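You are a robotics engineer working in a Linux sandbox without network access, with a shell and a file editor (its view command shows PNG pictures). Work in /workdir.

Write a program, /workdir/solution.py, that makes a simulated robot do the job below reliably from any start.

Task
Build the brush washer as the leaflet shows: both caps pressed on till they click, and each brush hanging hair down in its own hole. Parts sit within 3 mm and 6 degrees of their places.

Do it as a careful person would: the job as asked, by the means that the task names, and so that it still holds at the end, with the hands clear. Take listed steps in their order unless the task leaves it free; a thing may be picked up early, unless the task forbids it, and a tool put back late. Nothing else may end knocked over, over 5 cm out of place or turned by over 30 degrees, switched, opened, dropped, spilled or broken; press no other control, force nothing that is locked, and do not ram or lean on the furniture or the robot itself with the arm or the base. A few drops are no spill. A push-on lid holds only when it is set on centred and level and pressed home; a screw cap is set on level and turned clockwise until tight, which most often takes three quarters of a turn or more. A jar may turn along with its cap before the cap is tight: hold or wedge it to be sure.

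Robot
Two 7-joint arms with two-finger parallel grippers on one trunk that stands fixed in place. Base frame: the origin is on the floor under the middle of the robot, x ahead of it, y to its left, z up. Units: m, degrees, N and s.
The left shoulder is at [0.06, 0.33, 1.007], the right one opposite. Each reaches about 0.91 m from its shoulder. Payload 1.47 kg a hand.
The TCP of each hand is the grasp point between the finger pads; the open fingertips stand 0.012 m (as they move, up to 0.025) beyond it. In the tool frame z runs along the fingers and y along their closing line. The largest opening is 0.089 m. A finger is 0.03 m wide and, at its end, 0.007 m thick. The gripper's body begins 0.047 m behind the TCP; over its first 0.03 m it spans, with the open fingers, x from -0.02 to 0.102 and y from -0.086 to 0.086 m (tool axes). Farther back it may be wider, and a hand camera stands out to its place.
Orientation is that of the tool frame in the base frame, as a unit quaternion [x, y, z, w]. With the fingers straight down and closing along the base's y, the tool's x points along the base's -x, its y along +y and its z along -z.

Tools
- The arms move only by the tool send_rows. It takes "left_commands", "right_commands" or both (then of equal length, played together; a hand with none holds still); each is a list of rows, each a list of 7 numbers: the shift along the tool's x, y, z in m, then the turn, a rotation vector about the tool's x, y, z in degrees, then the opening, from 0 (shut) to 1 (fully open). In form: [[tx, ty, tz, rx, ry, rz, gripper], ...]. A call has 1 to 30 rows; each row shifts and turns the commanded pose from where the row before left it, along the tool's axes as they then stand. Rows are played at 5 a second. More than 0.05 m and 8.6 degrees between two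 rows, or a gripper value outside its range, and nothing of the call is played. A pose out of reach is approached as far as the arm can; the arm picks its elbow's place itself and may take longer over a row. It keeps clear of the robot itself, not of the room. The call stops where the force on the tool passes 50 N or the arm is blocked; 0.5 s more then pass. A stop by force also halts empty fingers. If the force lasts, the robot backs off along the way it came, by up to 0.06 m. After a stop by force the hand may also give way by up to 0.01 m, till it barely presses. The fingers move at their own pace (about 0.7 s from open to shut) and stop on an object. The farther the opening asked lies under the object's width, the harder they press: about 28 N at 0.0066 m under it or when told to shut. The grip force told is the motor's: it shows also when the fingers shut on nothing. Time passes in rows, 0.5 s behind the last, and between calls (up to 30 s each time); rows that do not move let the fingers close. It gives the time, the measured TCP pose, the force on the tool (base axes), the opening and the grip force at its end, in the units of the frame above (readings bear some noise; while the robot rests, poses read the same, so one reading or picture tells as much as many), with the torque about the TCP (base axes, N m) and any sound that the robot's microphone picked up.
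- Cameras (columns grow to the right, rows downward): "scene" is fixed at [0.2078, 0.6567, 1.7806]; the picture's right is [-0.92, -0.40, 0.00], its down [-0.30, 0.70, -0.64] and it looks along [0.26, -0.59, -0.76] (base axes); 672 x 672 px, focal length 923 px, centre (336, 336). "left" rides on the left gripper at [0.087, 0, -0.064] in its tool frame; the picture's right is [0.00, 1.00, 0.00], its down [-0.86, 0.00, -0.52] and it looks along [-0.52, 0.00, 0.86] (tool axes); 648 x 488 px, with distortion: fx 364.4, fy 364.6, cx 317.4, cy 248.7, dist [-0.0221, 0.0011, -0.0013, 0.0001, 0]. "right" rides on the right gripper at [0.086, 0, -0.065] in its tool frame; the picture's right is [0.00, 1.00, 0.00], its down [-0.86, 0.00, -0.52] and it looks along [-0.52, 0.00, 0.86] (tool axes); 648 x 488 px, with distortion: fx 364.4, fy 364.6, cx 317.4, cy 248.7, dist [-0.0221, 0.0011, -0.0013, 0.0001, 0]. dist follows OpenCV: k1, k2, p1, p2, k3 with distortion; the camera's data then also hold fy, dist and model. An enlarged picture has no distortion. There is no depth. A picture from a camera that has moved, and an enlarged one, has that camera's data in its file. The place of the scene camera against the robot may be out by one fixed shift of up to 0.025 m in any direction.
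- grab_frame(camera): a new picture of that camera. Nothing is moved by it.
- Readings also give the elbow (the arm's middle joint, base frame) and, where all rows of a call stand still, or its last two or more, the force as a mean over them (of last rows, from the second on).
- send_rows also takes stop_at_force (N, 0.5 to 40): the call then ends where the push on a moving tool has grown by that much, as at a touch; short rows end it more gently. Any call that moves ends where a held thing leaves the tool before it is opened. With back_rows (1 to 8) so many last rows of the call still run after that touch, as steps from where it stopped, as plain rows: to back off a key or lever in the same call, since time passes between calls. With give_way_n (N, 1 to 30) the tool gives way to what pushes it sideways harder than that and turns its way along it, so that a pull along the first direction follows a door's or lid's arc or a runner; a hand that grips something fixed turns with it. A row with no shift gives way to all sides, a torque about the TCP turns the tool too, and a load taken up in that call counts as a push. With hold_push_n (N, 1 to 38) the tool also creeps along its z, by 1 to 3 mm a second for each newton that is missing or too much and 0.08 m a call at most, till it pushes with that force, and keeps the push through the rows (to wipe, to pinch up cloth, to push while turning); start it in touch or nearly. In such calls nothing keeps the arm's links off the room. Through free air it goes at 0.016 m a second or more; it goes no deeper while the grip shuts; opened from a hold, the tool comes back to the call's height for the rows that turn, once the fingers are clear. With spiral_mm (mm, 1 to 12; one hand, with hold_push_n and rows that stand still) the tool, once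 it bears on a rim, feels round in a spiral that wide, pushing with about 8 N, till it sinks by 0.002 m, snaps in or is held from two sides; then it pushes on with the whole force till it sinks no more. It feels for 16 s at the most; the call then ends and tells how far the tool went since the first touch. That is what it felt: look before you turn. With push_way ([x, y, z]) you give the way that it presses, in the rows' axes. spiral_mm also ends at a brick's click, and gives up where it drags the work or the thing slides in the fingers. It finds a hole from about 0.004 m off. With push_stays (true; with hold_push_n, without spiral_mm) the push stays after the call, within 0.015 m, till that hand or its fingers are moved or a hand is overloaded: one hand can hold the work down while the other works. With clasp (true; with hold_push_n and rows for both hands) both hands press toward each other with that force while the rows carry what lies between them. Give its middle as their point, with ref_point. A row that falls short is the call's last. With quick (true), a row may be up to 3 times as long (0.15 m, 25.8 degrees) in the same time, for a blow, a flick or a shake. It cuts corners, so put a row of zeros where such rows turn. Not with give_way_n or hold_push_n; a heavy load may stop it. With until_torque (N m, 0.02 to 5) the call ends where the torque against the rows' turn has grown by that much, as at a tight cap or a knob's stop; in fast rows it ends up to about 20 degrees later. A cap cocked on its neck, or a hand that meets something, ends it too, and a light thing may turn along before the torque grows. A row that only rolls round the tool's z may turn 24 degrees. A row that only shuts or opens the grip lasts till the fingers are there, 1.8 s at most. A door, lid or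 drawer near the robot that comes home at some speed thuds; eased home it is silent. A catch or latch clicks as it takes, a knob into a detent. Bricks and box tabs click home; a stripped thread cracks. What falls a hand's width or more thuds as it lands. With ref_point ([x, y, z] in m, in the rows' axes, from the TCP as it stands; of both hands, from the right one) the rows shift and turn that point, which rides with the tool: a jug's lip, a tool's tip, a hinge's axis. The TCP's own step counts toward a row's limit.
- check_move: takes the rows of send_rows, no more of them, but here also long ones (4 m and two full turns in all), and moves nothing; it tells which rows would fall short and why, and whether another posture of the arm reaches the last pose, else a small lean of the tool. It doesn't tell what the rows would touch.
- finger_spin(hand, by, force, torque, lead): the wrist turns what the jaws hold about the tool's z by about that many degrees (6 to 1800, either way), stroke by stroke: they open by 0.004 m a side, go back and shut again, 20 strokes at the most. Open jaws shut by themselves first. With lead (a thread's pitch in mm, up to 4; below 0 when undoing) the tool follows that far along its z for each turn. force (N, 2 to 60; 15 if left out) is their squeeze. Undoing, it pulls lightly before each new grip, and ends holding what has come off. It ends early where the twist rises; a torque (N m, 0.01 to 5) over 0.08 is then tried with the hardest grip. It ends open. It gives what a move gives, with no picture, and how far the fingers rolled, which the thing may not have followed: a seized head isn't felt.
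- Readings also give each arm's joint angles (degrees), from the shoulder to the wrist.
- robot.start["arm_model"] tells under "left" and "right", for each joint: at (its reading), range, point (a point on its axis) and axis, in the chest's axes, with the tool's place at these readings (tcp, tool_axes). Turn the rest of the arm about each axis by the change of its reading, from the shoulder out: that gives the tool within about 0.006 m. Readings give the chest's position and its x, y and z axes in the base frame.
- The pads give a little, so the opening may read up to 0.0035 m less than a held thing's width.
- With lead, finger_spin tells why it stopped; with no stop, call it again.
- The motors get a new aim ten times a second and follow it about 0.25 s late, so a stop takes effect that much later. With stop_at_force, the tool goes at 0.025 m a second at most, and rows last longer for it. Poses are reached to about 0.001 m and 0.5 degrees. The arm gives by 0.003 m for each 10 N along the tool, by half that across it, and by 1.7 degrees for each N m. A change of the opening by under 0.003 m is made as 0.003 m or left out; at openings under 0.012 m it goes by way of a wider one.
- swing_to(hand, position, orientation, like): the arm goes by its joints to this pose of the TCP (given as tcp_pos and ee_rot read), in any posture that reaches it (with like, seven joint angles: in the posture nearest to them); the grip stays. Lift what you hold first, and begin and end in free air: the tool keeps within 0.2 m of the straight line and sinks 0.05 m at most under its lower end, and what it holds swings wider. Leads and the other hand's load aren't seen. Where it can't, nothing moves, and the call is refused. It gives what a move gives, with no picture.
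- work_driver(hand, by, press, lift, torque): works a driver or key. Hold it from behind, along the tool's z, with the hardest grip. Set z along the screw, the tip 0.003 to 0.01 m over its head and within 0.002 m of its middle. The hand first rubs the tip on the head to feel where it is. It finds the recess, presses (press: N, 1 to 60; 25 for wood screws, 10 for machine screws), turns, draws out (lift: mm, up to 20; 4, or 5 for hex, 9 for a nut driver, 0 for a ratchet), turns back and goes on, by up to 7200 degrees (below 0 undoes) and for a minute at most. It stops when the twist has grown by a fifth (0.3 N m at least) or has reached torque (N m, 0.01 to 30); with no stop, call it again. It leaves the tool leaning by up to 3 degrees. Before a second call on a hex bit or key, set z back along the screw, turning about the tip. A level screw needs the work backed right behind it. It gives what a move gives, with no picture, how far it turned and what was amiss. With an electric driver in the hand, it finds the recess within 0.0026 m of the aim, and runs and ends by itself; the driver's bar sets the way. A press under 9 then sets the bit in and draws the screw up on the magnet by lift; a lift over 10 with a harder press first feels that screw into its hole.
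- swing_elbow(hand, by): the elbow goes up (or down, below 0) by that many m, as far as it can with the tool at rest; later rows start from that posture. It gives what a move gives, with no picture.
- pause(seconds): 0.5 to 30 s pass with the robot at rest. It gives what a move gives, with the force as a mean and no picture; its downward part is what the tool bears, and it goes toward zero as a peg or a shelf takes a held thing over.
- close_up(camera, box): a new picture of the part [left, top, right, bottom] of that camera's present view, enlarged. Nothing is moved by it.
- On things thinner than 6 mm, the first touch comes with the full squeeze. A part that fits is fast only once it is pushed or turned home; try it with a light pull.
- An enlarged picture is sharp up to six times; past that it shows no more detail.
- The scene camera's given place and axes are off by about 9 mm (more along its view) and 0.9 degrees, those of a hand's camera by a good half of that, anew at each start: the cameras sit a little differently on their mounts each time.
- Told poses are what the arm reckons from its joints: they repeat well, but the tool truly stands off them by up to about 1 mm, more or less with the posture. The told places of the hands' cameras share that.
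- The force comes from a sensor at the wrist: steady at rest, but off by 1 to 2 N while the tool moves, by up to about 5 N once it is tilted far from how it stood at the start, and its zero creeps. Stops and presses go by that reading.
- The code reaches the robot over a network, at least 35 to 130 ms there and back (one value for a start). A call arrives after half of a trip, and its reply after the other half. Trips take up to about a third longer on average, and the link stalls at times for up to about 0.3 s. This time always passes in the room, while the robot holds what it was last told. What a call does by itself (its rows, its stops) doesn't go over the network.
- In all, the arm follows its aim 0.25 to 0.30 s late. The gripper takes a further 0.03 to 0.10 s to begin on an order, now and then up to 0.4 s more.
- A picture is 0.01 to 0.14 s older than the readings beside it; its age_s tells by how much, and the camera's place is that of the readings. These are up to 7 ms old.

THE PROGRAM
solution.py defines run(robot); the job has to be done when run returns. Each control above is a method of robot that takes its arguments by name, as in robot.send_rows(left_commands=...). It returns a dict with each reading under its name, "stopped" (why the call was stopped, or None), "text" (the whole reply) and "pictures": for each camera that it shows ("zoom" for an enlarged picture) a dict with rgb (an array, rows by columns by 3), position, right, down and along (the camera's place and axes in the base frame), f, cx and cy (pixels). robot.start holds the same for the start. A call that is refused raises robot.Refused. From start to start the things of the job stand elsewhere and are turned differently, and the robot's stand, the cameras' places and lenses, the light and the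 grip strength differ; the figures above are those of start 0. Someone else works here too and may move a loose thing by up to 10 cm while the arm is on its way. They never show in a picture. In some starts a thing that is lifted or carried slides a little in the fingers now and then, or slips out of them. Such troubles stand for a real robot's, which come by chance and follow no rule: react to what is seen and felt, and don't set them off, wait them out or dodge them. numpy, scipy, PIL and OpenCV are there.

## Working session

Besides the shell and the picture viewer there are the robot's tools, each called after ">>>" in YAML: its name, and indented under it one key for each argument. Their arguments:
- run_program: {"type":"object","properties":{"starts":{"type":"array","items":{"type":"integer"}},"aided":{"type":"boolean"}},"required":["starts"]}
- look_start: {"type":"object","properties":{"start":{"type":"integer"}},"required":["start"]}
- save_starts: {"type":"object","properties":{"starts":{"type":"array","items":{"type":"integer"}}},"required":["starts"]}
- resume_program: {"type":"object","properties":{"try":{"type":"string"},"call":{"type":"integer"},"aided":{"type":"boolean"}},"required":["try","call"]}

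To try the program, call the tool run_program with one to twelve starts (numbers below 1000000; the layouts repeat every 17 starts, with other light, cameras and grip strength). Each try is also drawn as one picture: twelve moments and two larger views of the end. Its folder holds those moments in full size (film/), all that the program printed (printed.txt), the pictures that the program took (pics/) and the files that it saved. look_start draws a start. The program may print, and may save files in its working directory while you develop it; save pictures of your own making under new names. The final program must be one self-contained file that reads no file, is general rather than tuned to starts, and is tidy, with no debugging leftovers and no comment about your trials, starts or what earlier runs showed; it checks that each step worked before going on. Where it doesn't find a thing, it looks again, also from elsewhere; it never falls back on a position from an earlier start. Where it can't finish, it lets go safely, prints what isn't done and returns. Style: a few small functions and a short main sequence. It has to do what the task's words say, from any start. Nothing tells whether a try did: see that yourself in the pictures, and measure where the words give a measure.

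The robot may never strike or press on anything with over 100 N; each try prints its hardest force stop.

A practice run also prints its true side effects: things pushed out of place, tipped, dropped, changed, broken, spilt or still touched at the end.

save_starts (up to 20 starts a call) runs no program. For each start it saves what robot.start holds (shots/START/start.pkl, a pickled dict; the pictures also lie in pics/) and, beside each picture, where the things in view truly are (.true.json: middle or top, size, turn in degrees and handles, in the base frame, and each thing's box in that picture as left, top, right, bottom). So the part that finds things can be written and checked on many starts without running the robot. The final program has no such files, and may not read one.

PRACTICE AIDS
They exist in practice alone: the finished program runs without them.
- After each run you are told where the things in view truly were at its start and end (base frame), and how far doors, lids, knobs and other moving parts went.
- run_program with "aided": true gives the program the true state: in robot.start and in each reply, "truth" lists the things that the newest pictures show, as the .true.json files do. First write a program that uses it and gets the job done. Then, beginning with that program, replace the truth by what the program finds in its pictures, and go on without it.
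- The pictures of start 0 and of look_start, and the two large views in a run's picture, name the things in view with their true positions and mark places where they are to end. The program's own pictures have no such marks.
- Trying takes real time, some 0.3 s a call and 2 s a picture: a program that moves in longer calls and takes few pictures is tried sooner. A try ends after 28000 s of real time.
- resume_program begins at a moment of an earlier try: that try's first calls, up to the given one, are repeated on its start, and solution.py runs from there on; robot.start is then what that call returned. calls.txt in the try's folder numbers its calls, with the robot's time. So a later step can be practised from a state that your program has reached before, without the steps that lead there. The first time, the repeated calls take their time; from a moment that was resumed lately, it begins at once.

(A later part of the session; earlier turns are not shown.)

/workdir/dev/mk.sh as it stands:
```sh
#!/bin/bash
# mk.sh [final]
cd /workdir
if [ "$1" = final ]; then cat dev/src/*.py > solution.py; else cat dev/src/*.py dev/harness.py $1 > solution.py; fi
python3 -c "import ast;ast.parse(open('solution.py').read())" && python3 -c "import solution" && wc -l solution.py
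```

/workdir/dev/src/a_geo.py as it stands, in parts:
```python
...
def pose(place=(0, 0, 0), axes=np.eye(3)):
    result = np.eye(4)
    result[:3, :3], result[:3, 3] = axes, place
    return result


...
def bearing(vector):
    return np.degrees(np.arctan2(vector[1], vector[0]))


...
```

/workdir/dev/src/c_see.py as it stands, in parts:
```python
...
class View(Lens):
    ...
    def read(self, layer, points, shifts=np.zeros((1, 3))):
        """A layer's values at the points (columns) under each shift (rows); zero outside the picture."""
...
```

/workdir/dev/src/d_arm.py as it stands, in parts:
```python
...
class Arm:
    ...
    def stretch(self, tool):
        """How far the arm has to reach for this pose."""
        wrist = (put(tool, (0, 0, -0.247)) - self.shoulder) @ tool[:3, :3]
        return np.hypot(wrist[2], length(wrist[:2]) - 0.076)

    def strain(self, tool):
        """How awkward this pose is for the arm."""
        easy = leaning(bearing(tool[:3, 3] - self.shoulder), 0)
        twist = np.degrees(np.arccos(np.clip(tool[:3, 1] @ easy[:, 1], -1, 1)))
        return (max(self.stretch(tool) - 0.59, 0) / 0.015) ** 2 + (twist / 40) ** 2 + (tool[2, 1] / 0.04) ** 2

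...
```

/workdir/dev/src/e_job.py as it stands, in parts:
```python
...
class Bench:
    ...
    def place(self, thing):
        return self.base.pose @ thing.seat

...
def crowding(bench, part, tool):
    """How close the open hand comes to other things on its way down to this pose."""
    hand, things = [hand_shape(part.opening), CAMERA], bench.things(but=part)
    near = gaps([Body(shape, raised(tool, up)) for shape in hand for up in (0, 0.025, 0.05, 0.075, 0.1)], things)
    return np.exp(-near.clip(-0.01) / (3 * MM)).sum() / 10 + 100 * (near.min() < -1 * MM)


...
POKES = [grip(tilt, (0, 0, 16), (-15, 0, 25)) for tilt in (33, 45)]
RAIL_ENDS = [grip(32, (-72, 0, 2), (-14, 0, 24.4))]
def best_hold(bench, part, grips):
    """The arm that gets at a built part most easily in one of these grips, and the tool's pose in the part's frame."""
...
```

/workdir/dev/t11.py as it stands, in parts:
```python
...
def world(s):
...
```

```bash
cd /workdir && cat dev/src/e_job.py
```

```text
# ---------------------------------------------------------------- the bench: what is where, and the way there

STILL_THERE, FOUND, SURE = 0.28, 0.4, 0.7
OUTLOOKS = np.array(list(product((0.48, 0.64), np.linspace(-0.44, 0.44, 5), (TABLE,))))


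class Bench:
    def __init__(self, robot):
        self.arms = [Arm(robot, "left"), Arm(robot, "right")]
        self.base, self.trays, self.parts = kit()
        self.troubles = Mishap, robot.Refused

    def things(self, but=None):
        """All whose pose is known and that no hand holds."""
        held = [arm.load for arm in self.arms]
        return [thing for thing in (self.base, *self.trays, *self.parts)
                if thing.pose is not None and thing is not but and thing not in held]

    def floor(self, point):
        decks = [(self.base, 12 * MM)] + [(tray, 4 * MM) for tray in self.trays]
        return TABLE + max([0] + [deck for thing, deck in decks if thing.pose is not None
                                  and (abs(put(inverse(thing.pose), point)) < thing.shape.points.max(0))[:2].all()])

    def update(self, thing, frame):
        if thing is self.base:
            for part in self.parts:
                if part.built:
                    part.pose = frame @ inverse(thing.pose) @ part.pose
        thing.pose = frame

    def place(self, thing):
        return self.base.pose @ thing.seat

    def nearest_arm(self, point):
        return min(self.arms, key=lambda arm: length(arm.shoulder - point))

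    def covers(self, arm, thing):
        """All that may hide a thing from this arm's camera."""
        return arm.bodies(arm.tool) + self.things(but=thing)

    def travel(self, arm, goal, margin=0.02):
        """Goes up, across and down, as high as it takes to pass everything."""
        start, things = arm.tool, self.things()
        for height in max(start[2, 3], goal[2, 3]) + np.arange(0, 0.3, 0.015):
            ends = [arm.drawn_in(raised(end, height - end[2, 3])) for end in (start, goal)]
            if all(arm.room(tool, things) > margin for tool in between(*ends, 0.03, 15)):
                if min(arm.room(tool, things) for tool in between(ends[1], goal, 0.01)) < -1 * MM:
                    break
                arm.go(*ends)
                return arm.go(goal)
        raise Mishap(f"the {arm.side} arm has no free way")

    def go_home(self, arm):
        self.travel(arm, arm.home)
        arm.unwind()

    def sight(self, arm, thing, points=None):
        """Takes a close look at a thing, and at the base if it is built onto that. Returns whether it is there."""
        view = arm.look(thing.points if points is None else points)
        for each in (self.base, thing) if thing.built else (thing,):
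            guess = replace(each, pose=self.place(each)) if each.built else each
            found, score = locate(guess, view, self.covers(arm, each), 0.006 if thing.built else 0.012)
            if score > STILL_THERE:
                self.update(each, found.pose)
        return score > STILL_THERE

    def expect(self, arm, thing):
        if not self.sight(arm, thing):
            raise Mishap(f"the {thing.name} is not where it should be")

    def identify(self, arm, thing, guesses, examine):
        """Takes the best of the guesses for the thing. Returns whether that is good enough."""
        best, top = None, FOUND
        for guess in guesses:
            found, score = examine(self, arm, thing, guess)
            if score > top:
                best, top = found, score
            if top > SURE:
                break
        if best:
            self.update(thing, best.pose)
        return bool(best)

    def find(self, arm, things, near, examine):
        """Looks for things round a point, and then from other places over the table."""
        outlooks = OUTLOOKS[abs(OUTLOOKS - arm.shoulder)[:, 1] < 0.6]
        for spot in [np.array([*near[:2], TABLE]), *sorted(outlooks, key=lambda spot: length(spot - near))]:
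            self.travel(arm, arm.over(spot, 0.42))
            view, hand, missing = arm.look(), arm.bodies(arm.tool), []
            for thing in things:
                floor = self.floor if isinstance(thing, Part) else lambda point: TABLE
                guesses = search(thing, view, hand + self.things(but=thing), spot, floor)
                if not self.identify(arm, thing, guesses, examine):
                    missing.append(thing)
            things = missing
            if not things:
                return
        raise Mishap(f"the {things[0].name} is nowhere to be seen")


def examine_resting(bench, arm, thing, guess):
    """Takes a close look at what may be the thing. Returns it as seen, and how well it fits."""
    return locate(guess, arm.look(guess.points), bench.covers(arm, thing))


def examine_fallen(bench, arm, thing, guess):
    """The same for a thing that may lie askew or on something; where in doubt, looks from two more sides."""
    outlook, first = arm.tool, (arm.look(guess.points, 0.04), bench.covers(arm, thing))
    found, score = locate(guess, *first)
    if score > SURE:
        return found, score
    found, score = locate(guess, *first, 0.02, FREE)
    if score < FOUND:
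        return found, score
    views = [first]
    for heading in (-50, 50):
        bench.travel(arm, arm.over(found.points.mean(0), 0.4, heading, 55))
        views.append((arm.look(found.points, 0.08), bench.covers(arm, thing)))
    bench.travel(arm, outlook)
    return triangulate(found, views)


def calibrate(bench, arm, base, guess):
    """Works out how the camera sits on the hand, from views of the base. Returns that, and whether they agree."""
    seen = []
    for aside, *angle in ((0.1, 0.32), (-0.1, 0.32), (0, 0.32, 40, 40), (0, 0.32, -40, 40), (0, 0.23)):
        bench.travel(arm, arm.over(guess.pose[:3, 3] + (0, aside, 0), *angle))
        view = arm.look(guess.points, 0.03)
        found, score = locate(guess, view, arm.bodies(arm.tool), 0.02, FREE)
        if score < STILL_THERE:
            return guess, False
        fit(found, view, arm.bodies(arm.tool), FREE.slack)
        seen.append((view.camera @ inverse(arm.mount_error), inverse(view.camera) @ found.pose))

    def solution(x):
        return pose(x[:3] * MM, turn(*x[3:6])), pose((*x[6:8] * MM, TABLE), turn(0, 0, x[8]))

    def misfit(x):
        error, true = solution(x)
        misses = [inverse(true) @ camera @ error @ relative for camera, relative in seen]
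        return np.r_[x[:3] / (4, 4, 8), x[3:6] / 0.5,
                     np.ravel([np.r_[miss[:3, 3] / (0.5 * MM), angles(miss) / (0.2, 0.2, 0.12)] for miss in misses])]

    best = least_squares(misfit, np.r_[np.zeros(6), guess.pose[:2, 3] / MM, bearing(guess.pose[:, 0])])
    if abs(best.fun).max() > 6:
        return guess, False
    arm.mount_error, frame = solution(best.x)
    return replace(base, pose=frame), True


def survey(bench):
    """Calibrates both hand cameras and finds the base, the trays and the parts."""
    for arm in bench.arms:
        arm.unwind()
    for arm, tray, side in zip(bench.arms, bench.trays, (1, -1)):
        middle = OUTLOOKS.mean(0) if bench.base.pose is None else bench.base.pose[:3, 3]
        bench.find(arm, [bench.base], middle, calibrate)
        bench.find(arm, [tray], bench.base.pose[:3, 3] + (0, 0.26 * side, 0), examine_resting)
        parts = [part for part in bench.parts if (part.shape in (RAIL, BRUSH)) == (side < 0)]
        bench.find(arm, parts, tray.pose[:3, 3], examine_resting)
        bench.go_home(arm)


# ---------------------------------------------------------------- moving a part

def crowding(bench, part, tool):
    """How close the open hand comes to other things on its way down to this pose."""
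    hand, things = [hand_shape(part.opening), CAMERA], bench.things(but=part)
    near = gaps([Body(shape, raised(tool, up)) for shape in hand for up in (0, 0.025, 0.05, 0.075, 0.1)], things)
    return np.exp(-near.clip(-0.01) / (3 * MM)).sum() / 10 + 100 * (near.min() < -1 * MM)


def easiest(bench, arm, part, grip, frame, turns, above):
    """Cost, turn and tool pose of the best ways to hold a part in this frame."""
    tools = [frame @ turned @ inverse(grip) for turned in turns]
    costs = [(max(arm.strain(tool), arm.strain(raised(tool, above))), index) for index, tool in enumerate(tools)
             if max(arm.stretch(tool), arm.stretch(raised(tool, above))) < REACH and tool[2, 2] < 0.1]
    return [(cost + crowding(bench, part, tools[index]), turns[index], tools[index])
            for cost, index in sorted(costs)[:6] if cost < 40]


def plan(bench, part):
    """Chooses the arm, the grip, and how the hand is turned when it takes the part and when it sets it."""
    options, turns = [], [turned @ roll for turned in part.symmetry for roll in part.rolls]
    for arm, (rank, grip) in product(bench.arms, enumerate(part.grips)):
        takes = easiest(bench, arm, part, grip, part.pose, turns, 0.02)
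        sets = easiest(bench, arm, part, grip, bench.place(part), part.symmetry, part.stroke + 0.005) if takes else []
        for (taking, take, start), (setting, put_on, goal) in product(takes, sets):
            cost = taking + setting + rank + (length(angles(goal @ inverse(start))) / 70) ** 2
            options.append((cost, arm, grip, take, put_on, start, goal))
    options = sorted((option for option in options if option[0] < 100), key=itemgetter(0))[:12]
    tried = part.mishaps // 2
    for _, arm, grip, take, put_on, start, goal in options[tried:] + options[:tried]:
        high = [arm.drawn_in(raised(tool, 0.1)) for tool in (start, goal)]
        if arm.can_pass(high[0], start, *high, goal):
            part.seat = part.seat @ put_on
            return arm, grip, take
    raise Mishap(f"no hand can reach the {part.name}")


def pick(bench, arm, part, grip, take):
    """Looks at the part twice on the way down, grips it and lifts it off."""
    def grasp(height=0):
        return raised(part.pose @ take @ inverse(grip), height)

    arm.opening = part.opening
    bench.travel(arm, arm.drawn_in(grasp(0.1)))
    bench.expect(arm, part)
    arm.go(arm.drawn_in(grasp(0.07)), grasp(0.03))
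    bench.expect(arm, part)
    arm.go(grasp(0.024))
    arm.sink(grasp(), [18])
    if not arm.feel(grasp()):
        if arm.tool[2, 3] > grasp(2 * MM)[2, 3]:
            raise Mishap(f"the fingers do not get down to the {part.name}")
        arm.lift(0.7 * MM)
    arm.set_fingers(0)
    if abs(arm.sense("grip_width") - part.width) > 0.004:
        raise Mishap(f"the fingers missed the {part.name}")
    held = inverse(arm.tool) @ grasp() @ grip
    part.origin, arm.load = arm.tool @ held, part
    part.pose = moved(held, (0, -put(held, put(inverse(grip), (0, 0, 0.01)))[1], 0))
    arm.lift(0.02, pace=0.015)


def measure_grip(arm):
    """Looks at how the part sits between the fingers."""
    part = arm.load
    view = arm.look(arm.bodies(arm.tool)[1].points, 0.01)
    view.camera = inverse(arm.tool) @ view.camera
    found, score = locate(part, view, arm.bodies(pose())[:1], 6 * MM, HELD)
    if score > STILL_THERE:
        part.pose = found.pose


def aim(bench, arm, mouth):
    """Looks at what takes this point of the held part. Returns where the two have to meet."""
    part = arm.load
    for _ in range(2):
        frame = raised(bench.place(part), part.stroke)
        point = put(frame, mouth)
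        taker = min(part.on, key=lambda thing: length(thing.pose[:2, 3] - point[:2]))
        ring = np.array([put(turned, (part.shape.points[:, 1].max() + 0.006, 0, 0)) for turned in spins(45)])
        above = raised(frame, 0.025) @ inverse(part.pose)
        bench.travel(arm, arm.vantage(above, np.vstack([point, point + ring]), bench.things()))
        if bench.sight(arm, taker, point + ring * (1 if taker.shape is POST else 2)):
            return put(taker.pose @ inverse(taker.seat) @ raised(part.seat, part.stroke), mouth)
        bench.find(arm, [bench.base], bench.base.pose[:3, 3], examine_resting)
    raise Mishap(f"the {taker.name} is not in its place")


def enter(bench, arm, nudge):
    """Brings the held part onto what takes it, mouth by mouth. Returns whether it went down to its place."""
    part = arm.load
    targets = [aim(bench, arm, mouth) + nudge for mouth in part.mouths]
    measure_grip(arm)
    place = bench.place(part)
    tipped = place @ pose(axes=turn(0, 3 * np.sign(part.mouths[0][0]), 0))
    for mouth, target in zip(part.mouths, targets):
        tool = moved(tipped, target - put(tipped, mouth)) @ inverse(part.pose)
        if mouth is part.mouths[0]:
            bench.travel(arm, raised(tool, 0.012), margin=0.005)
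        arm.sink(tool, (8, 5, 2) if mouth is part.mouths[0] else (3, 2), mouth)
        if not arm.feel(raised(tool, -min(0.006, part.stroke / 2)), mouth):
            return False
    tool = raised(tool, -part.stroke) if part.shape is BRUSH else moved(place, nudge) @ inverse(part.pose)
    if part.on[0] is not bench.base:
        arm.go(raised(tool, arm.tool[2, 3] - tool[2, 3]))
    doubt = max(0.004, part.stroke / 12)
    arm.feel(raised(tool, -doubt))
    return arm.tool[2, 3] - tool[2, 3] < doubt


def insert(bench, arm):
    for nudge in ((0, 0), (0, 0), (1.3, 0), (-1.3, 0), (0, 1.3), (0, -1.3)):
        if enter(bench, arm, np.array([*nudge, 0]) * MM):
            return
        arm.lift(0.03, pace=0.01)
    raise Mishap(f"the {arm.load.name} does not go in")


def release(arm):
    part, arm.load = arm.load, None
    part.pose = arm.tool @ part.pose
    arm.set_fingers(part.opening)
    arm.go(raised(arm.tool, 0.02), arm.drawn_in(raised(arm.tool, 0.075)))
    arm.set_fingers(WIDE)


def put_on(bench, part):
    arm, grip, take = plan(bench, part)
    pick(bench, arm, part, grip, take)
    insert(bench, arm)
    release(arm)
    part.built = True
    bench.expect(arm, part)
    bench.go_home(arm)


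# ---------------------------------------------------------------- pressing the caps and righting the posts

POKES = [grip(tilt, (0, 0, 16), (-15, 0, 25)) for tilt in (33, 45)]
RAIL_ENDS = [grip(32, (-72, 0, 2), (-14, 0, 24.4))]


def best_hold(bench, part, grips):
    """The arm that gets at a built part most easily in one of these grips, and the tool's pose in the part's frame."""
    ways = [(cost, arm, tool) for arm, grip in product(bench.arms, grips)
            for cost, _, tool in easiest(bench, arm, part, grip, part.pose, part.symmetry, 0.06)]
    if not ways:
        raise Mishap(f"no hand can reach the {part.name}")
    _, arm, tool = min(ways, key=itemgetter(0))
    return arm, inverse(part.pose) @ tool


def push_till_click(arm):
    """Pushes down harder and harder, and eases off again. Returns whether a click was heard."""
    for _ in range(16):
        arm.lift(-0.004)
        clicked = "snap" in arm.reading["text"] or "click" in arm.reading["text"]
        if clicked or arm.sense("force")[2] > 42:
            break
    for _ in range(8):
        if arm.sense("force")[2] > 4:
            arm.lift(min(arm.sense("force")[2] / 1200, 0.012))
    return clicked


def press_home(bench, cap):
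    """Presses a cap on with the shut fingertips."""
    arm, hold = best_hold(bench, cap, POKES)
    guess, arm.opening = cap.pose, cap.opening
    bench.travel(arm, raised(guess @ hold, 0.06))
    bench.expect(arm, cap)
    tool = moved(guess @ hold, (cap.pose - guess)[:3, 3])
    arm.set_fingers(0)
    arm.go(raised(tool, 0.02))
    arm.sink(tool, [10])
    arm.feel(raised(tool, -0.004))
    clicked = push_till_click(arm)
    arm.lift(0.06)
    arm.set_fingers(WIDE)
    bench.go_home(arm)
    if not clicked:
        raise Mishap("the cap does not click")


def lean(bench, arm, cap):
    """Looks at a cap from above. Returns how far it is from its place."""
    bench.travel(arm, arm.over(cap.pose[:3, 3], 0.24))
    bench.expect(arm, cap)
    return (cap.pose - bench.place(cap))[:3, 3]


def reseat(bench, arm, rail, hold, offset):
    """Lifts the rail a little, so that the posts hang from it, and sets it down right over its place."""
    bench.travel(arm, arm.over(bench.base.pose[:3, 3], 0.4))
    bench.expect(arm, bench.base)
    goal, arm.opening = bench.place(rail) @ hold, rail.opening + 0.004
    start = moved(goal, offset)
    bench.travel(arm, raised(start, 0.03), margin=0.005)
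    arm.sink(start, (14, 5))
    arm.feel(start)
    arm.set_fingers(0)
    arm.feel(raised(arm.tool, 0.004))
    for _ in range(2):
        arm.go(raised(goal, 0.004))
    arm.feel(goal)
    arm.set_fingers(rail.opening + 0.004)
    arm.lift(0.06)
    arm.set_fingers(WIDE)


def straighten(bench):
    """The posts have play in their sockets; sees to it that they stand upright."""
    rail, *caps = [part for part in bench.parts if part.shape in (RAIL, CAP)]
    rail.pose = bench.place(rail)
    arm, hold = best_hold(bench, rail, RAIL_ENDS)
    for _ in range(6):
        offsets = [lean(bench, arm, cap) for cap in caps]
        if length(offsets, axis=1).max() < 1.5 * MM:
            break
        reseat(bench, arm, rail, hold, np.mean(offsets, axis=0))
    bench.go_home(arm)


# ---------------------------------------------------------------- the job

def put_back(bench, arm):
    tool = arm.load.origin @ inverse(arm.load.pose)
    bench.travel(arm, raised(tool, 0.03), margin=0.005)
    arm.sink(tool, (24, 20))
    arm.feel(tool)


def let_go(bench):
    """Puts back what a hand still holds, and brings both hands home."""
    for arm in bench.arms:
        with suppress(*bench.troubles):
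            if arm.load:
                put_back(bench, arm)
        with suppress(*bench.troubles):
            if arm.load:
                release(arm)
            if length(arm.tool[:3, 3] - arm.home[:3, 3]) > 0.01:
                arm.set_fingers(min(max(arm.opening, arm.sense("grip_width") + 0.01), WIDE))
                arm.lift(max(1 - arm.tool[2, 3], 0))
                arm.set_fingers(WIDE)
                bench.go_home(arm)


def in_place(bench, arm, part):
    """Looks at the part's place. Returns whether it is there."""
    bench.travel(arm, arm.over(put(bench.place(part), (0, 0, 0.03)), 0.38, tilt=50))
    part.built, part.pose = True, bench.place(part)
    part.built = bench.sight(arm, part)
    return part.built


def relocate(bench, part):
    """Finds out where a part is after a mishap: in its place, or somewhere round where it was last."""
    near = part.pose[:3, 3]
    arm = bench.nearest_arm(near)
    if length((near - bench.place(part)[:3, 3])[:2]) > 0.06 or not in_place(bench, arm, part):
        part.pose = None
        bench.find(arm, [part], near, examine_fallen)
    bench.go_home(arm)


def build(bench, part):
    """Puts a part on; after a mishap, finds it anew and tries again."""
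    while part.mishaps < 6:
        if part.mishaps:
            relocate(bench, part)
        try:
            if not part.built:
                put_on(bench, part)
            return press_home(bench, part) if part.shape is CAP else None
        except bench.troubles as trouble:
            print(f"Trying again: {trouble}.")
            part.mishaps += 1
            let_go(bench)
    part.built = False
    raise Mishap(f"the {part.name} could not be put on")


def inspect(bench):
    """Takes a last look at the parts; the caps vouch for the rail and the posts beneath them."""
    arm = bench.nearest_arm(bench.base.pose[:3, 3])
    if not all([in_place(bench, arm, part) for part in bench.parts if part.shape not in (POST, RAIL)]):
        raise Mishap("not every part is seen in its place")
    bench.go_home(arm)


def run(robot):
    bench = Bench(robot)
    try:
        survey(bench)
        for part in bench.parts:
            build(bench, part)
        straighten(bench)
        inspect(bench)
    except bench.troubles as trouble:
        print(f"Stopped: {trouble}. Not done:", [part.name for part in bench.parts if not part.built])
        let_go(bench)
```

```bash
cd /workdir && cat dev/harness.py
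```

```text
# ======== dev harness
import time as _t, traceback as _tb, pickle as _pk, os as _os
np.set_printoptions(precision=1, suppress=True, linewidth=220)
_S = dict(n=0, truth=None, t0=_t.time(), clock=0)
_NM = {'base': 'washer base', 'pot': 'rinsing pot', 'sieve': 'pot sieve', 'post': 'washer post', 'cap': 'post cap', 'rail': 'brush rail'}
def LOG(*a):
    with open('log2.txt', 'a') as f: print(f"[{_S['n']} {_S['clock']:.0f}s]", *a, file=f)
class _Robot:
    def __init__(s, r): s.r = r; s.start = r.start; s.Refused = r.Refused
    def __getattr__(s, name):
        def call(**kw):
            try: r = getattr(s.r, name)(**kw)
            except s.Refused as e: LOG('REFUSED', name, str(e)[:150]); raise
            _S['n'] += 1; _S['clock'] = r.get('clock', _S['clock'])
            if r.get('truth'): _S['truth'] = r['truth']
            extra = [l for l in r['text'].split('\n') if not l.startswith(("left_", "right_", "chest", "clock", "truth")) and 'joints allow' not in l and l.strip()]
            if name in ('send_rows', 'swing_to'):
                h = kw.get('hand') or ('left' if 'left_commands' in kw else 'right')
                LOG('   ', name[:4], h[0], len(kw.get(h + '_commands', [])), np.array(r[h + '_tcp_pos']) * 1e3, 'F', r[h + '_force'], 'w', round(r[h + '_grip_width'] * 1e3, 1), round(r[h + '_finger_force']), 'q', np.round(r[h + '_joint angles']).astype(int).tolist() if len(kw.get(h + '_commands', [0] * 9)) > 6 else '', *[e[:200] for e in extra])
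            elif name == 'check_move': LOG('    check', r['text'][:200])
            return r
        return call
def _err(thing):
    if not _S['truth']: return ''
    h = {'base': 28, 'pot': 56, 'sieve': 74, 'post': 159, 'cap': 16, 'rail': 10, 'tray': 18}.get(thing.name, 174)
    c = put(thing.pose, (0, 0, h * MM / 2)); T = [t for t in _S['truth'] if t['name'].endswith(_NM.get(thing.name, thing.name))]
    if not T: return ''
    t = min(T, key=lambda t: length(t['centre'] - c)); return f"err {(c - t['centre']) * 1e3} tilt {t['tilt']}"
_view0 = View.__init__
def _vinit(s, picture, camera): _view0(s, picture, camera); s.rgb = picture['rgb']; s.picture = picture
View.__init__ = _vinit
_locate0, _search0 = locate, search
def _draw(view, b, others, name):
    im = view.rgb.astype(np.float32); im = (255 * (im / max(np.percentile(im, 98), 1)).clip(0, 1) ** .7).astype(np.uint8)
    P, T = outline(b, view, others)
    if len(P):
        P = put(b.pose, P); n, g, w = match(view, P, T @ b.pose[:3, :3].T, 2)
        for p, k in zip(view.pixels(P), w): cv2.circle(im, tuple((p * 16).astype(int).tolist()), 18, (int(255 * (1 - k)), int(255 * k), 0), -1, cv2.LINE_AA, 4)
    cv2.putText(im, name, (5, 20), 0, .7, (255, 255, 0), 2); cv2.imwrite('v' + name.replace(' ', '_') + '.jpg', im[..., ::-1])
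def _lite(b): return dict(blocks=b.shape.blocks, solids=b.shape.solids, pose=b.pose.copy(), name=getattr(b, 'name', 'hand'))
def locate(thing, view, others, *a, **k):
    found, score = _locate0(thing, view, others, *a, **k); reach = a[0] if a else .012; a = a[1:]
    if not _S.get('quiet'):
        d = (put(found.pose, (0, 0, 0)) - put(thing.pose, (0, 0, 0))) * 1e3
        LOG('  held' if (a and a[0] is HELD) else '  see', thing.name, f'{score:.2f}', 'at', found.pose[:3, 3] * 1e3, 'moved', d, angles(found.pose @ inverse(thing.pose)), _err(replace(found, pose=_S['tool'] @ found.pose) if (a and a[0] is HELD) else found))
        _draw(view, found, others, f"{_S['n']:03d} {thing.name}")
        with open('fits.pkl', 'ab') as f: _pk.dump(dict(n=_S['n'], pic=dict(view.picture, rgb=cv2.imencode('.png', view.rgb)[1]), camera=view.camera, thing=_lite(thing), found=found.pose, score=score, truth=_S['truth'], tool=_S['tool'], others=[_lite(o) for o in others], play='HELD' if a and a[0] is HELD else 'FREE' if a and a[0] is FREE else None, reach=reach, built=getattr(thing, 'built', False)), f)
    return found, score
def search(thing, *a):
    _S['quiet'] = True; t = _t.time(); r = _search0(thing, *a); _S['quiet'] = False
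    LOG('  search', thing.name, f'{_t.time() - t:.1f}s', *[f.pose[:3, 3] * 1e3 for f in r]); return r
_look0 = Arm.look
def _look(s, *a): v = _look0(s, *a); _S['tool'] = s.tool; return v
Arm.look = _look
_plan0 = plan
def plan(bench, part, *a):
    t = _t.time(); r = _plan0(bench, part, *a); arm, grip, take = r[:3]
    A, B = part.pose @ take @ inverse(grip), bench.place(part) @ inverse(grip)
    LOG('PLAN', part.name, arm.side, 'grip', [i for i, g in enumerate(part.grips) if g is grip], *[f'head {bearing(T[:3, 1]) + 90:.0f} roll {T[2, 1]:.2f} ext {arm.stretch(T):.3f} crowd {crowding(bench, part, T):.1f};' for T in (A, B)], f'{_t.time() - t:.1f}s'); return r
_cal0 = calibrate
def calibrate(bench, arm, *a):
    f, ok = _cal0(bench, arm, *a)
    if ok: _S['yaws'] = _S.get('yaws', []) + [bearing(f.pose[:, 0])]; _S['yaw'] = turn(0, 0, np.mean(_S['yaws']))
    LOG('CAL', f'yaw {bearing(f.pose[:, 0]):.2f}', *((arm.mount_error[:3, 3] * 1e3, angles(arm.mount_error).round(2).tolist(), _err(f), 'res', round(abs(_S['ls'].fun).max(), 1)) if ok else ['failed', _S['ls'].fun if 'ls' in _S else ''])); return f, ok
_ls0 = least_squares
def least_squares(*a): _S['ls'] = _ls0(*a); return _S['ls']
def _minit(s, *a): Exception.__init__(s, *a); LOG('MISHAP', *a)
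Mishap.__init__ = _minit
_asm0, _survey0, _RESUME = build, survey, None
def build(bench, part, *a):
    if _RESUME and part.built: return
    _pk.dump(dict(things=[(t.pose, getattr(t, 'seat', None), getattr(t, 'built', None)) for t in (bench.base, *bench.trays, *bench.parts)], arms=[(a.mount, a.mount_error) for a in bench.arms]), open(f"state{_S['n']}.pkl", 'wb'))
    LOG('=====', part.name); return _asm0(bench, part, *a)
def survey(bench):
    if not _RESUME: return _survey0(bench)
    for t, (p, s, b) in zip((bench.base, *bench.trays, *bench.parts), _RESUME['things']): t.pose, t.seat, t.built = p, s, b
    for a, (m, e) in zip(bench.arms, _RESUME['arms']): a.mount, a.mount_error = m, e
_str0, _ins0 = straighten, inspect
def _final(bench, label):
    r = bench.arms[0].robot.grab_frame(camera='scene'); T = r.get('truth'); out = []
    if not T: return
    t = next(t for t in T if t['name'] == 'washer base'); B = bench.base.pose.copy(); B[:2, 3] = t['centre'][:2]; B[:3, :3] = _S.get('yaw', B[:3, :3])
    for p in bench.parts:
        c = put(B @ p.seat, (0, 0, {'pot': 56, 'sieve': 74, 'post': 159, 'cap': 16, 'rail': 10}.get(p.name, 174) * MM / 2)); C = [t for t in T if t['name'].endswith(_NM.get(p.name, p.name))]
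        out.append(p.name[:3] + (f"{min(length(t['centre'] - c) for t in C) * 1e3:.1f}" if C else '?'))
    LOG('FINAL', label, *out)
def straighten(bench):
    _pk.dump(dict(things=[(t.pose, t.seat, t.built) for t in (bench.base, *bench.trays, *bench.parts)], arms=[(a.mount, a.mount_error) for a in bench.arms]), open(f"state{_S['n']}.pkl", 'wb'))
    _final(bench, 'before'); _str0(bench); _final(bench, 'after ')
_lean0 = lean
def lean(bench, arm, cap):
    r = _lean0(bench, arm, cap); T = _S['truth'] or []; b = [t for t in T if t['name'] == 'washer base']; c = [t for t in T if t['name'] == 'post cap']
    LOG('LEAN', arm.side, r[:2] * 1e3, f'{length(r) * 1e3:.1f}', *([(min(c, key=lambda t: length(t['centre'] - cap.pose[:3, 3]))['centre'] - put(pose(b[0]['centre'], _S['yaw']), cap.seat[:3, 3]))[:2] * 1e3] if b and c and 'yaw' in _S else [])); return r
_van0 = Arm.vantage
def _van(s, tool, *a): r = _van0(s, tool, *a); LOG('VANT', s.load.name, (r - tool)[:3, 3] * 1e3); return r
Arm.vantage = _van
_tri0 = triangulate
def triangulate(thing, views):
    t = _t.time(); f, score = _tri0(thing, views); LOG('TRI', thing.name, f'{score:.2f}', 'at', f.pose[:3, 3] * 1e3, 'axis', f.pose[:3, 2].round(2).tolist(), _err(f), f'{_t.time() - t:.1f}s')
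    for i, (v, o) in enumerate(views): _draw(v, f, o, f"{_S['n']:03d} tri{i}")
    with open('tris.pkl', 'ab') as h: _pk.dump(dict(n=_S['n'], thing=_lite(thing), truth=_S['truth'], views=[dict(pic=dict(v.picture, rgb=cv2.imencode('.png', v.rgb)[1]), camera=v.camera, others=[_lite(x) for x in o]) for v, o in views]), h)
    return f, score
_run0 = run
def run(robot):
    if _RESUME:
        robot.start = dict(robot.pause(seconds=.5), arm_model=_RESUME['arm_model'], pictures={h: robot.grab_frame(camera=h)['pictures'][h] for h in ('left', 'right')}); _S['n'] = _RESUME['n'] + 3
    try: _run0(_Robot(robot))
    except Exception: LOG(_tb.format_exc()); print(_tb.format_exc()[-150:])
    LOG('END real', round(_t.time() - _S['t0']), 'cpu', round(_t.process_time()))
```

```bash
cd /workdir/dev && cat t11.py | head -50; (time timeout 550 python3 t11.py) 2>&1 | tail -40 | cut -c1-220
```

```text
"""offline plan feasibility for all layouts"""
exec(open('/workdir/dev/vis.py').read())
NM={'washer base':'base','rinsing pot':'pot','pot sieve':'sieve','washer post':'post','post cap':'cap','brush rail':'rail'}
def world(s):
    st=pickle.load(open(f'/workdir/shots/{s}/start.pkl','rb'))
    class R: start=st; Refused=KeyError
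    bench=Bench(R); T=json.load(open(f'/workdir/shots/{s}/pics/000_scene.true.json')); T=T if isinstance(T,list) else T['things']
    for t in T:
        n=NM.get(t['name'],t['name'])
        for th in (bench.base,*bench.parts):
            if th.name==n and th.pose is None: th.pose=tpose(t); break
    return bench
Arm.can_pass=lambda s,*a:True
if __name__=='__main__':
  for s in (map(int,sys.argv[1:]) if sys.argv[1:] else range(17)):
    bench=world(s); out=[]
    if any(p.pose is None for p in bench.parts): print(s,'missing',[p.name for p in bench.parts if p.pose is None])
    rail=bench.parts[4]; pot=bench.parts[0]
    if rail.pose is not None:
        y=bearing(rail.pose[:,0]); bench.trays[1].pose=pose((*put(rail.pose,(0,-.065,0))[:2],TABLE),turn(0,0,y))
    if pot.pose is not None:
        y=bearing(pot.pose[:,0]); bench.trays[0].pose=pose((*put(pot.pose,(.061,.041,0))[:2],TABLE),turn(0,0,y))
    for part in bench.parts:
        if part.pose is not None:
            try:
                arm,gr,take=plan(bench,part)[:3]; A,B=part.pose@take@inverse(gr),bench.place(part)@inverse(gr)
                out.append(f"{part.name[:4]} {arm.side[0]}{[i for i,g in enumerate(part.grips) if g is gr][0]} {arm.stretch(A):.2f}/{arm.stretch(B):.2f} c{crowding(bench,part,A):.0f}/{crowding(bench,part,B):.0f}".replace('0.','.'))
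            except Mishap as m: out.append('**'+str(m))
        part.built,part.pose=True,bench.place(part)
    print(s,'|'.join(out),flush=True)
0 pot l0 .32/.46 c0/0|siev l0 .33/.46 c0/2|post l0 .40/.57 c0/0|post l0 .40/.47 c0/0|rail r0 .53/.58 c3/0|cap r0 .53/.39 c3/0|cap l0 .34/.44 c2/0|oran r0 .45/.41 c3/0|teal r0 .49/.40 c3/0|pink r1 .40/.37 c2/0
1 pot r0 .50/.28 c0/0|siev r0 .43/.27 c0/2|post l0 .36/.56 c0/0|post r0 .51/.37 c0/0|rail r0 .50/.47 c3/0|cap l0 .38/.53 c2/1|cap r0 .38/.34 c3/0|oran r0 .44/.28 c3/0|teal r0 .48/.26 c3/0|pink r1 .39/.25 c2/0
2 pot l0 .36/.53 c0/0|siev r0 .55/.44 c0/2|post l1 .41/.59 c0/0|post l0 .45/.52 c0/0|rail r2 .61/.61 c3/0|cap r0 .55/.45 c3/0|cap r0 .51/.50 c2/0|oran r0 .52/.45 c3/0|teal r0 .56/.43 c3/0|pink r1 .47/.41 c2/0
3 pot l0 .37/.53 c0/0|siev r0 .56/.43 c0/2|post l1 .42/.59 c0/0|post l0 .46/.53 c0/0|rail r2 .59/.59 c3/0|cap r0 .56/.43 c2/0|cap l0 .40/.50 c3/0|oran r0 .51/.44 c3/0|teal r0 .55/.43 c3/0|pink r1 .46/.40 c2/0
4 pot l0 .42/.54 c0/0|siev r0 .59/.46 c0/2|post l1 .47/.60 c0/0|post l0 .51/.55 c0/0|rail r2 .61/.62 c3/0|cap r0 .60/.45 c3/0|cap l0 .44/.52 c3/0|oran r0 .57/.47 c3/0|teal r1 .61/.44 c2/0|pink r1 .52/.42 c2/0
5 pot l0 .36/.53 c0/0|siev l0 .38/.53 c0/2|post l1 .40/.60 c0/0|post r0 .59/.47 c0/0|rail r0 .59/.59 c3/0|cap r0 .52/.41 c3/0|cap r0 .47/.44 c2/0|oran r0 .52/.39 c3/0|teal r0 .56/.38 c3/0|pink r1 .47/.36 c2/0
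6 pot l0 .41/.52 c0/0|siev l0 .42/.51 c0/2|post l1 .46/.58 c0/0|post l0 .49/.54 c0/0|rail r2 .62/.63 c3/0|cap l0 .48/.59 c2/0|cap l0 .43/.50 c2/0|oran r0 .56/.49 c3/0|teal r1 .60/.46 c2/0|pink r1 .51/.44 c2/0
7 pot l0 .32/.37 c0/0|siev l0 .32/.37 c0/2|post l0 .40/.47 c0/0|post l0 .40/.38 c0/0|rail r0 .53/.60 c3/0|cap l0 .39/.44 c3/1|cap l0 .33/.35 c3/0|oran r0 .43/.44 c3/0|teal r0 .48/.41 c3/0|pink r1 .39/.39 c2/0
8 pot l0 .36/.56 c0/0|siev l0 .38/.55 c0/2|post r1 .60/.41 c0/0|post r0 .59/.50 c0/0|rail r0 .60/.60 c3/0|cap r0 .52/.41 c3/0|cap l0 .42/.52 c2/1|oran r0 .52/.41 c3/0|teal r0 .56/.40 c3/0|pink r1 .47/.38 c2/0
9 pot l0 .42/.50 c0/0|siev l0 .42/.49 c0/2|post l0 .50/.59 c0/0|post l0 .49/.51 c0/0|rail r3 .62/.63 c3/0|cap l0 .48/.56 c3/1|cap l0 .42/.48 c3/0|oran r0 .55/.50 c3/0|teal r0 .59/.49 c3/0|pink r1 .50/.46 c2/0
10 pot l0 .33/.40 c0/0|siev l0 .34/.40 c0/2|post l0 .41/.50 c0/0|post l0 .41/.41 c0/0|rail r0 .54/.53 c3/0|cap l0 .41/.47 c3/1|cap l0 .36/.38 c3/0|oran r0 .46/.38 c3/0|teal r0 .50/.35 c3/0|pink r1 .41/.32 c2/0
11 pot l0 .22/.30 c0/0|siev l0 .23/.30 c0/2|post l0 .31/.41 c0/0|post l0 .31/.30 c0/0|rail l1 .60/.44 c3/0|cap l0 .30/.38 c3/1|cap l0 .25/.27 c3/0|oran r0 .35/.33 c3/0|teal r0 .39/.31 c3/0|pink r1 .31/.27 c2/0
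12 pot l0 .38/.52 c0/0|siev r0 .50/.37 c0/2|post l1 .42/.59 c0/0|post l0 .47/.51 c0/0|rail r0 .60/.56 c3/0|cap r0 .54/.38 c3/0|cap l0 .43/.48 c2/1|oran r0 .52/.38 c3/0|teal r0 .56/.36 c3/0|pink r1 .47/.35 c2/0
13 pot r0 .59/.34 c0/0|siev l0 .28/.37 c0/2|post l0 .35/.48 c0/0|post l0 .35/.38 c0/0|rail r0 .48/.50 c3/0|cap l0 .35/.45 c2/1|cap l0 .30/.35 c3/0|oran r0 .40/.34 c3/0|teal r0 .45/.32 c3/0|pink r1 .36/.28 c2/0
14 pot l0 .31/.41 c0/0|siev l0 .32/.40 c0/2|post l0 .40/.50 c0/0|post l0 .40/.43 c0/0|rail r0 .53/.57 c3/0|cap l0 .38/.47 c2/0|cap l0 .33/.40 c2/0|oran r0 .45/.42 c3/0|teal r0 .49/.39 c3/0|pink r1 .40/.36 c2/0
15 pot l0 .37/.45 c0/0|siev l0 .38/.45 c0/2|post l0 .45/.56 c0/0|post l0 .45/.45 c0/0|rail r3 .60/.60 c3/0|cap l0 .44/.53 c3/1|cap l0 .38/.42 c3/0|oran r0 .50/.47 c3/0|teal r0 .54/.44 c3/0|pink r1 .45/.42 c2/0
16 pot l0 .28/.36 c0/0|siev r0 .58/.36 c0/2|post l0 .36/.47 c0/0|post l0 .35/.35 c0/0|rail r0 .49/.53 c3/0|cap l0 .34/.44 c3/1|cap r0 .52/.43 c2/1|oran r0 .41/.37 c3/0|teal r0 .45/.35 c3/0|pink r1 .36/.32 c2/0

real	3m55.295s
user	3m55.195s
sys	0m0.120s
```

```bash
cd /workdir/dev && cat > t18.py <<'E'
"""offline reachability of the pokes and of the rail's end"""
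__name__='x'
exec(open('/workdir/dev/t11.py').read())
for s in range(17):
    bench=world(s)
    for p in bench.parts: p.built,p.pose=True,bench.place(p)
    out=[]
    for p,g in ((bench.parts[4],RAIL_ENDS),(bench.parts[5],POKES),(bench.parts[6],POKES)):
        try:
            arm,h=best_hold(bench,p,g); T=p.pose@h
            out.append(f'{p.name} {arm.side[0]} {arm.stretch(T):.2f} strain {arm.strain(T):.1f} c{crowding(bench,p,T):.1f}')
        except Mishap as m: out.append('**'+str(m))
    print(s,(bench.base.pose[:2,3]*1e3).round(),round(bearing(bench.base.pose[:,0])),' | '.join(out),flush=True)
E
python3 t18.py; cd /workdir; dev/mk.sh
```

```text
0 [623. -52.] -91 rail l 0.57 strain 2.5 c0.3 | cap r 0.40 strain 0.0 c0.2 | cap l 0.44 strain 0.0 c0.2
1 [ 524. -148.] -86 rail l 0.50 strain 1.4 c0.3 | cap r 0.29 strain 0.1 c0.2 | cap l 0.40 strain 0.0 c0.1
2 [676. -81.] -86 rail l 0.61 strain 3.9 c0.3 | cap r 0.45 strain 0.0 c0.2 | cap l 0.49 strain 0.0 c0.2
3 [674. -89.] -94 rail r 0.58 strain 3.2 c0.3 | cap r 0.43 strain 0.0 c0.2 | cap l 0.51 strain 0.0 c0.2
4 [695. -83.] -92 rail r 0.61 strain 4.5 c0.3 | cap r 0.46 strain 0.0 c0.2 | cap l 0.52 strain 0.0 c0.2
5 [ 640. -137.] -83 rail l 0.59 strain 1.6 c0.3 | cap r 0.41 strain 0.1 c0.2 | cap l 0.48 strain 0.0 c0.1
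6 [700. -35.] -94 rail r 0.61 strain 4.3 c0.3 | cap r 0.47 strain 0.0 c0.2 | cap l 0.51 strain 0.0 c0.2
7 [583.  56.] -88 rail r 0.54 strain 2.5 c0.3 | cap r 0.41 strain 0.0 c0.2 | cap l 0.36 strain 0.0 c0.2
8 [ 665. -148.] -92 rail r 0.58 strain 3.8 c0.3 | cap r 0.42 strain 0.0 c0.2 | cap l 0.52 strain 0.0 c0.2
9 [697.   5.] -89 rail l 0.62 strain 6.9 c0.3 | cap r 0.49 strain 0.0 c0.2 | cap l 0.48 strain 0.0 c0.2
10 [566. -31.] -95 rail r 0.48 strain 2.4 c0.3 | cap r 0.35 strain 0.0 c0.2 | cap l 0.39 strain 0.1 c0.2
11 [473.  20.] -90 rail r 0.42 strain 2.1 c0.3 | cap r 0.29 strain 0.0 c0.2 | cap l 0.28 strain 0.0 c0.2
12 [ 626. -142.] -89 rail l 0.60 strain 2.1 c0.3 | cap r 0.39 strain 0.0 c0.2 | cap l 0.48 strain 0.0 c0.2
13 [526. -35.] -96 rail r 0.43 strain 2.3 c0.3 | cap r 0.31 strain 0.0 c0.2 | cap l 0.36 strain 0.0 c0.2
14 [592.   6.] -98 rail r 0.50 strain 2.0 c0.3 | cap r 0.38 strain 0.0 c0.2 | cap l 0.40 strain 0.0 c0.2
15 [645.   7.] -84 rail l 0.55 strain 2.4 c0.3 | cap r 0.45 strain 0.0 c0.2 | cap l 0.42 strain 0.0 c0.2
16 [531.   8.] -84 rail l 0.44 strain 2.1 c0.3 | cap r 0.35 strain 0.0 c0.2 | cap l 0.32 strain 0.0 c0.2
1275 solution.py
```

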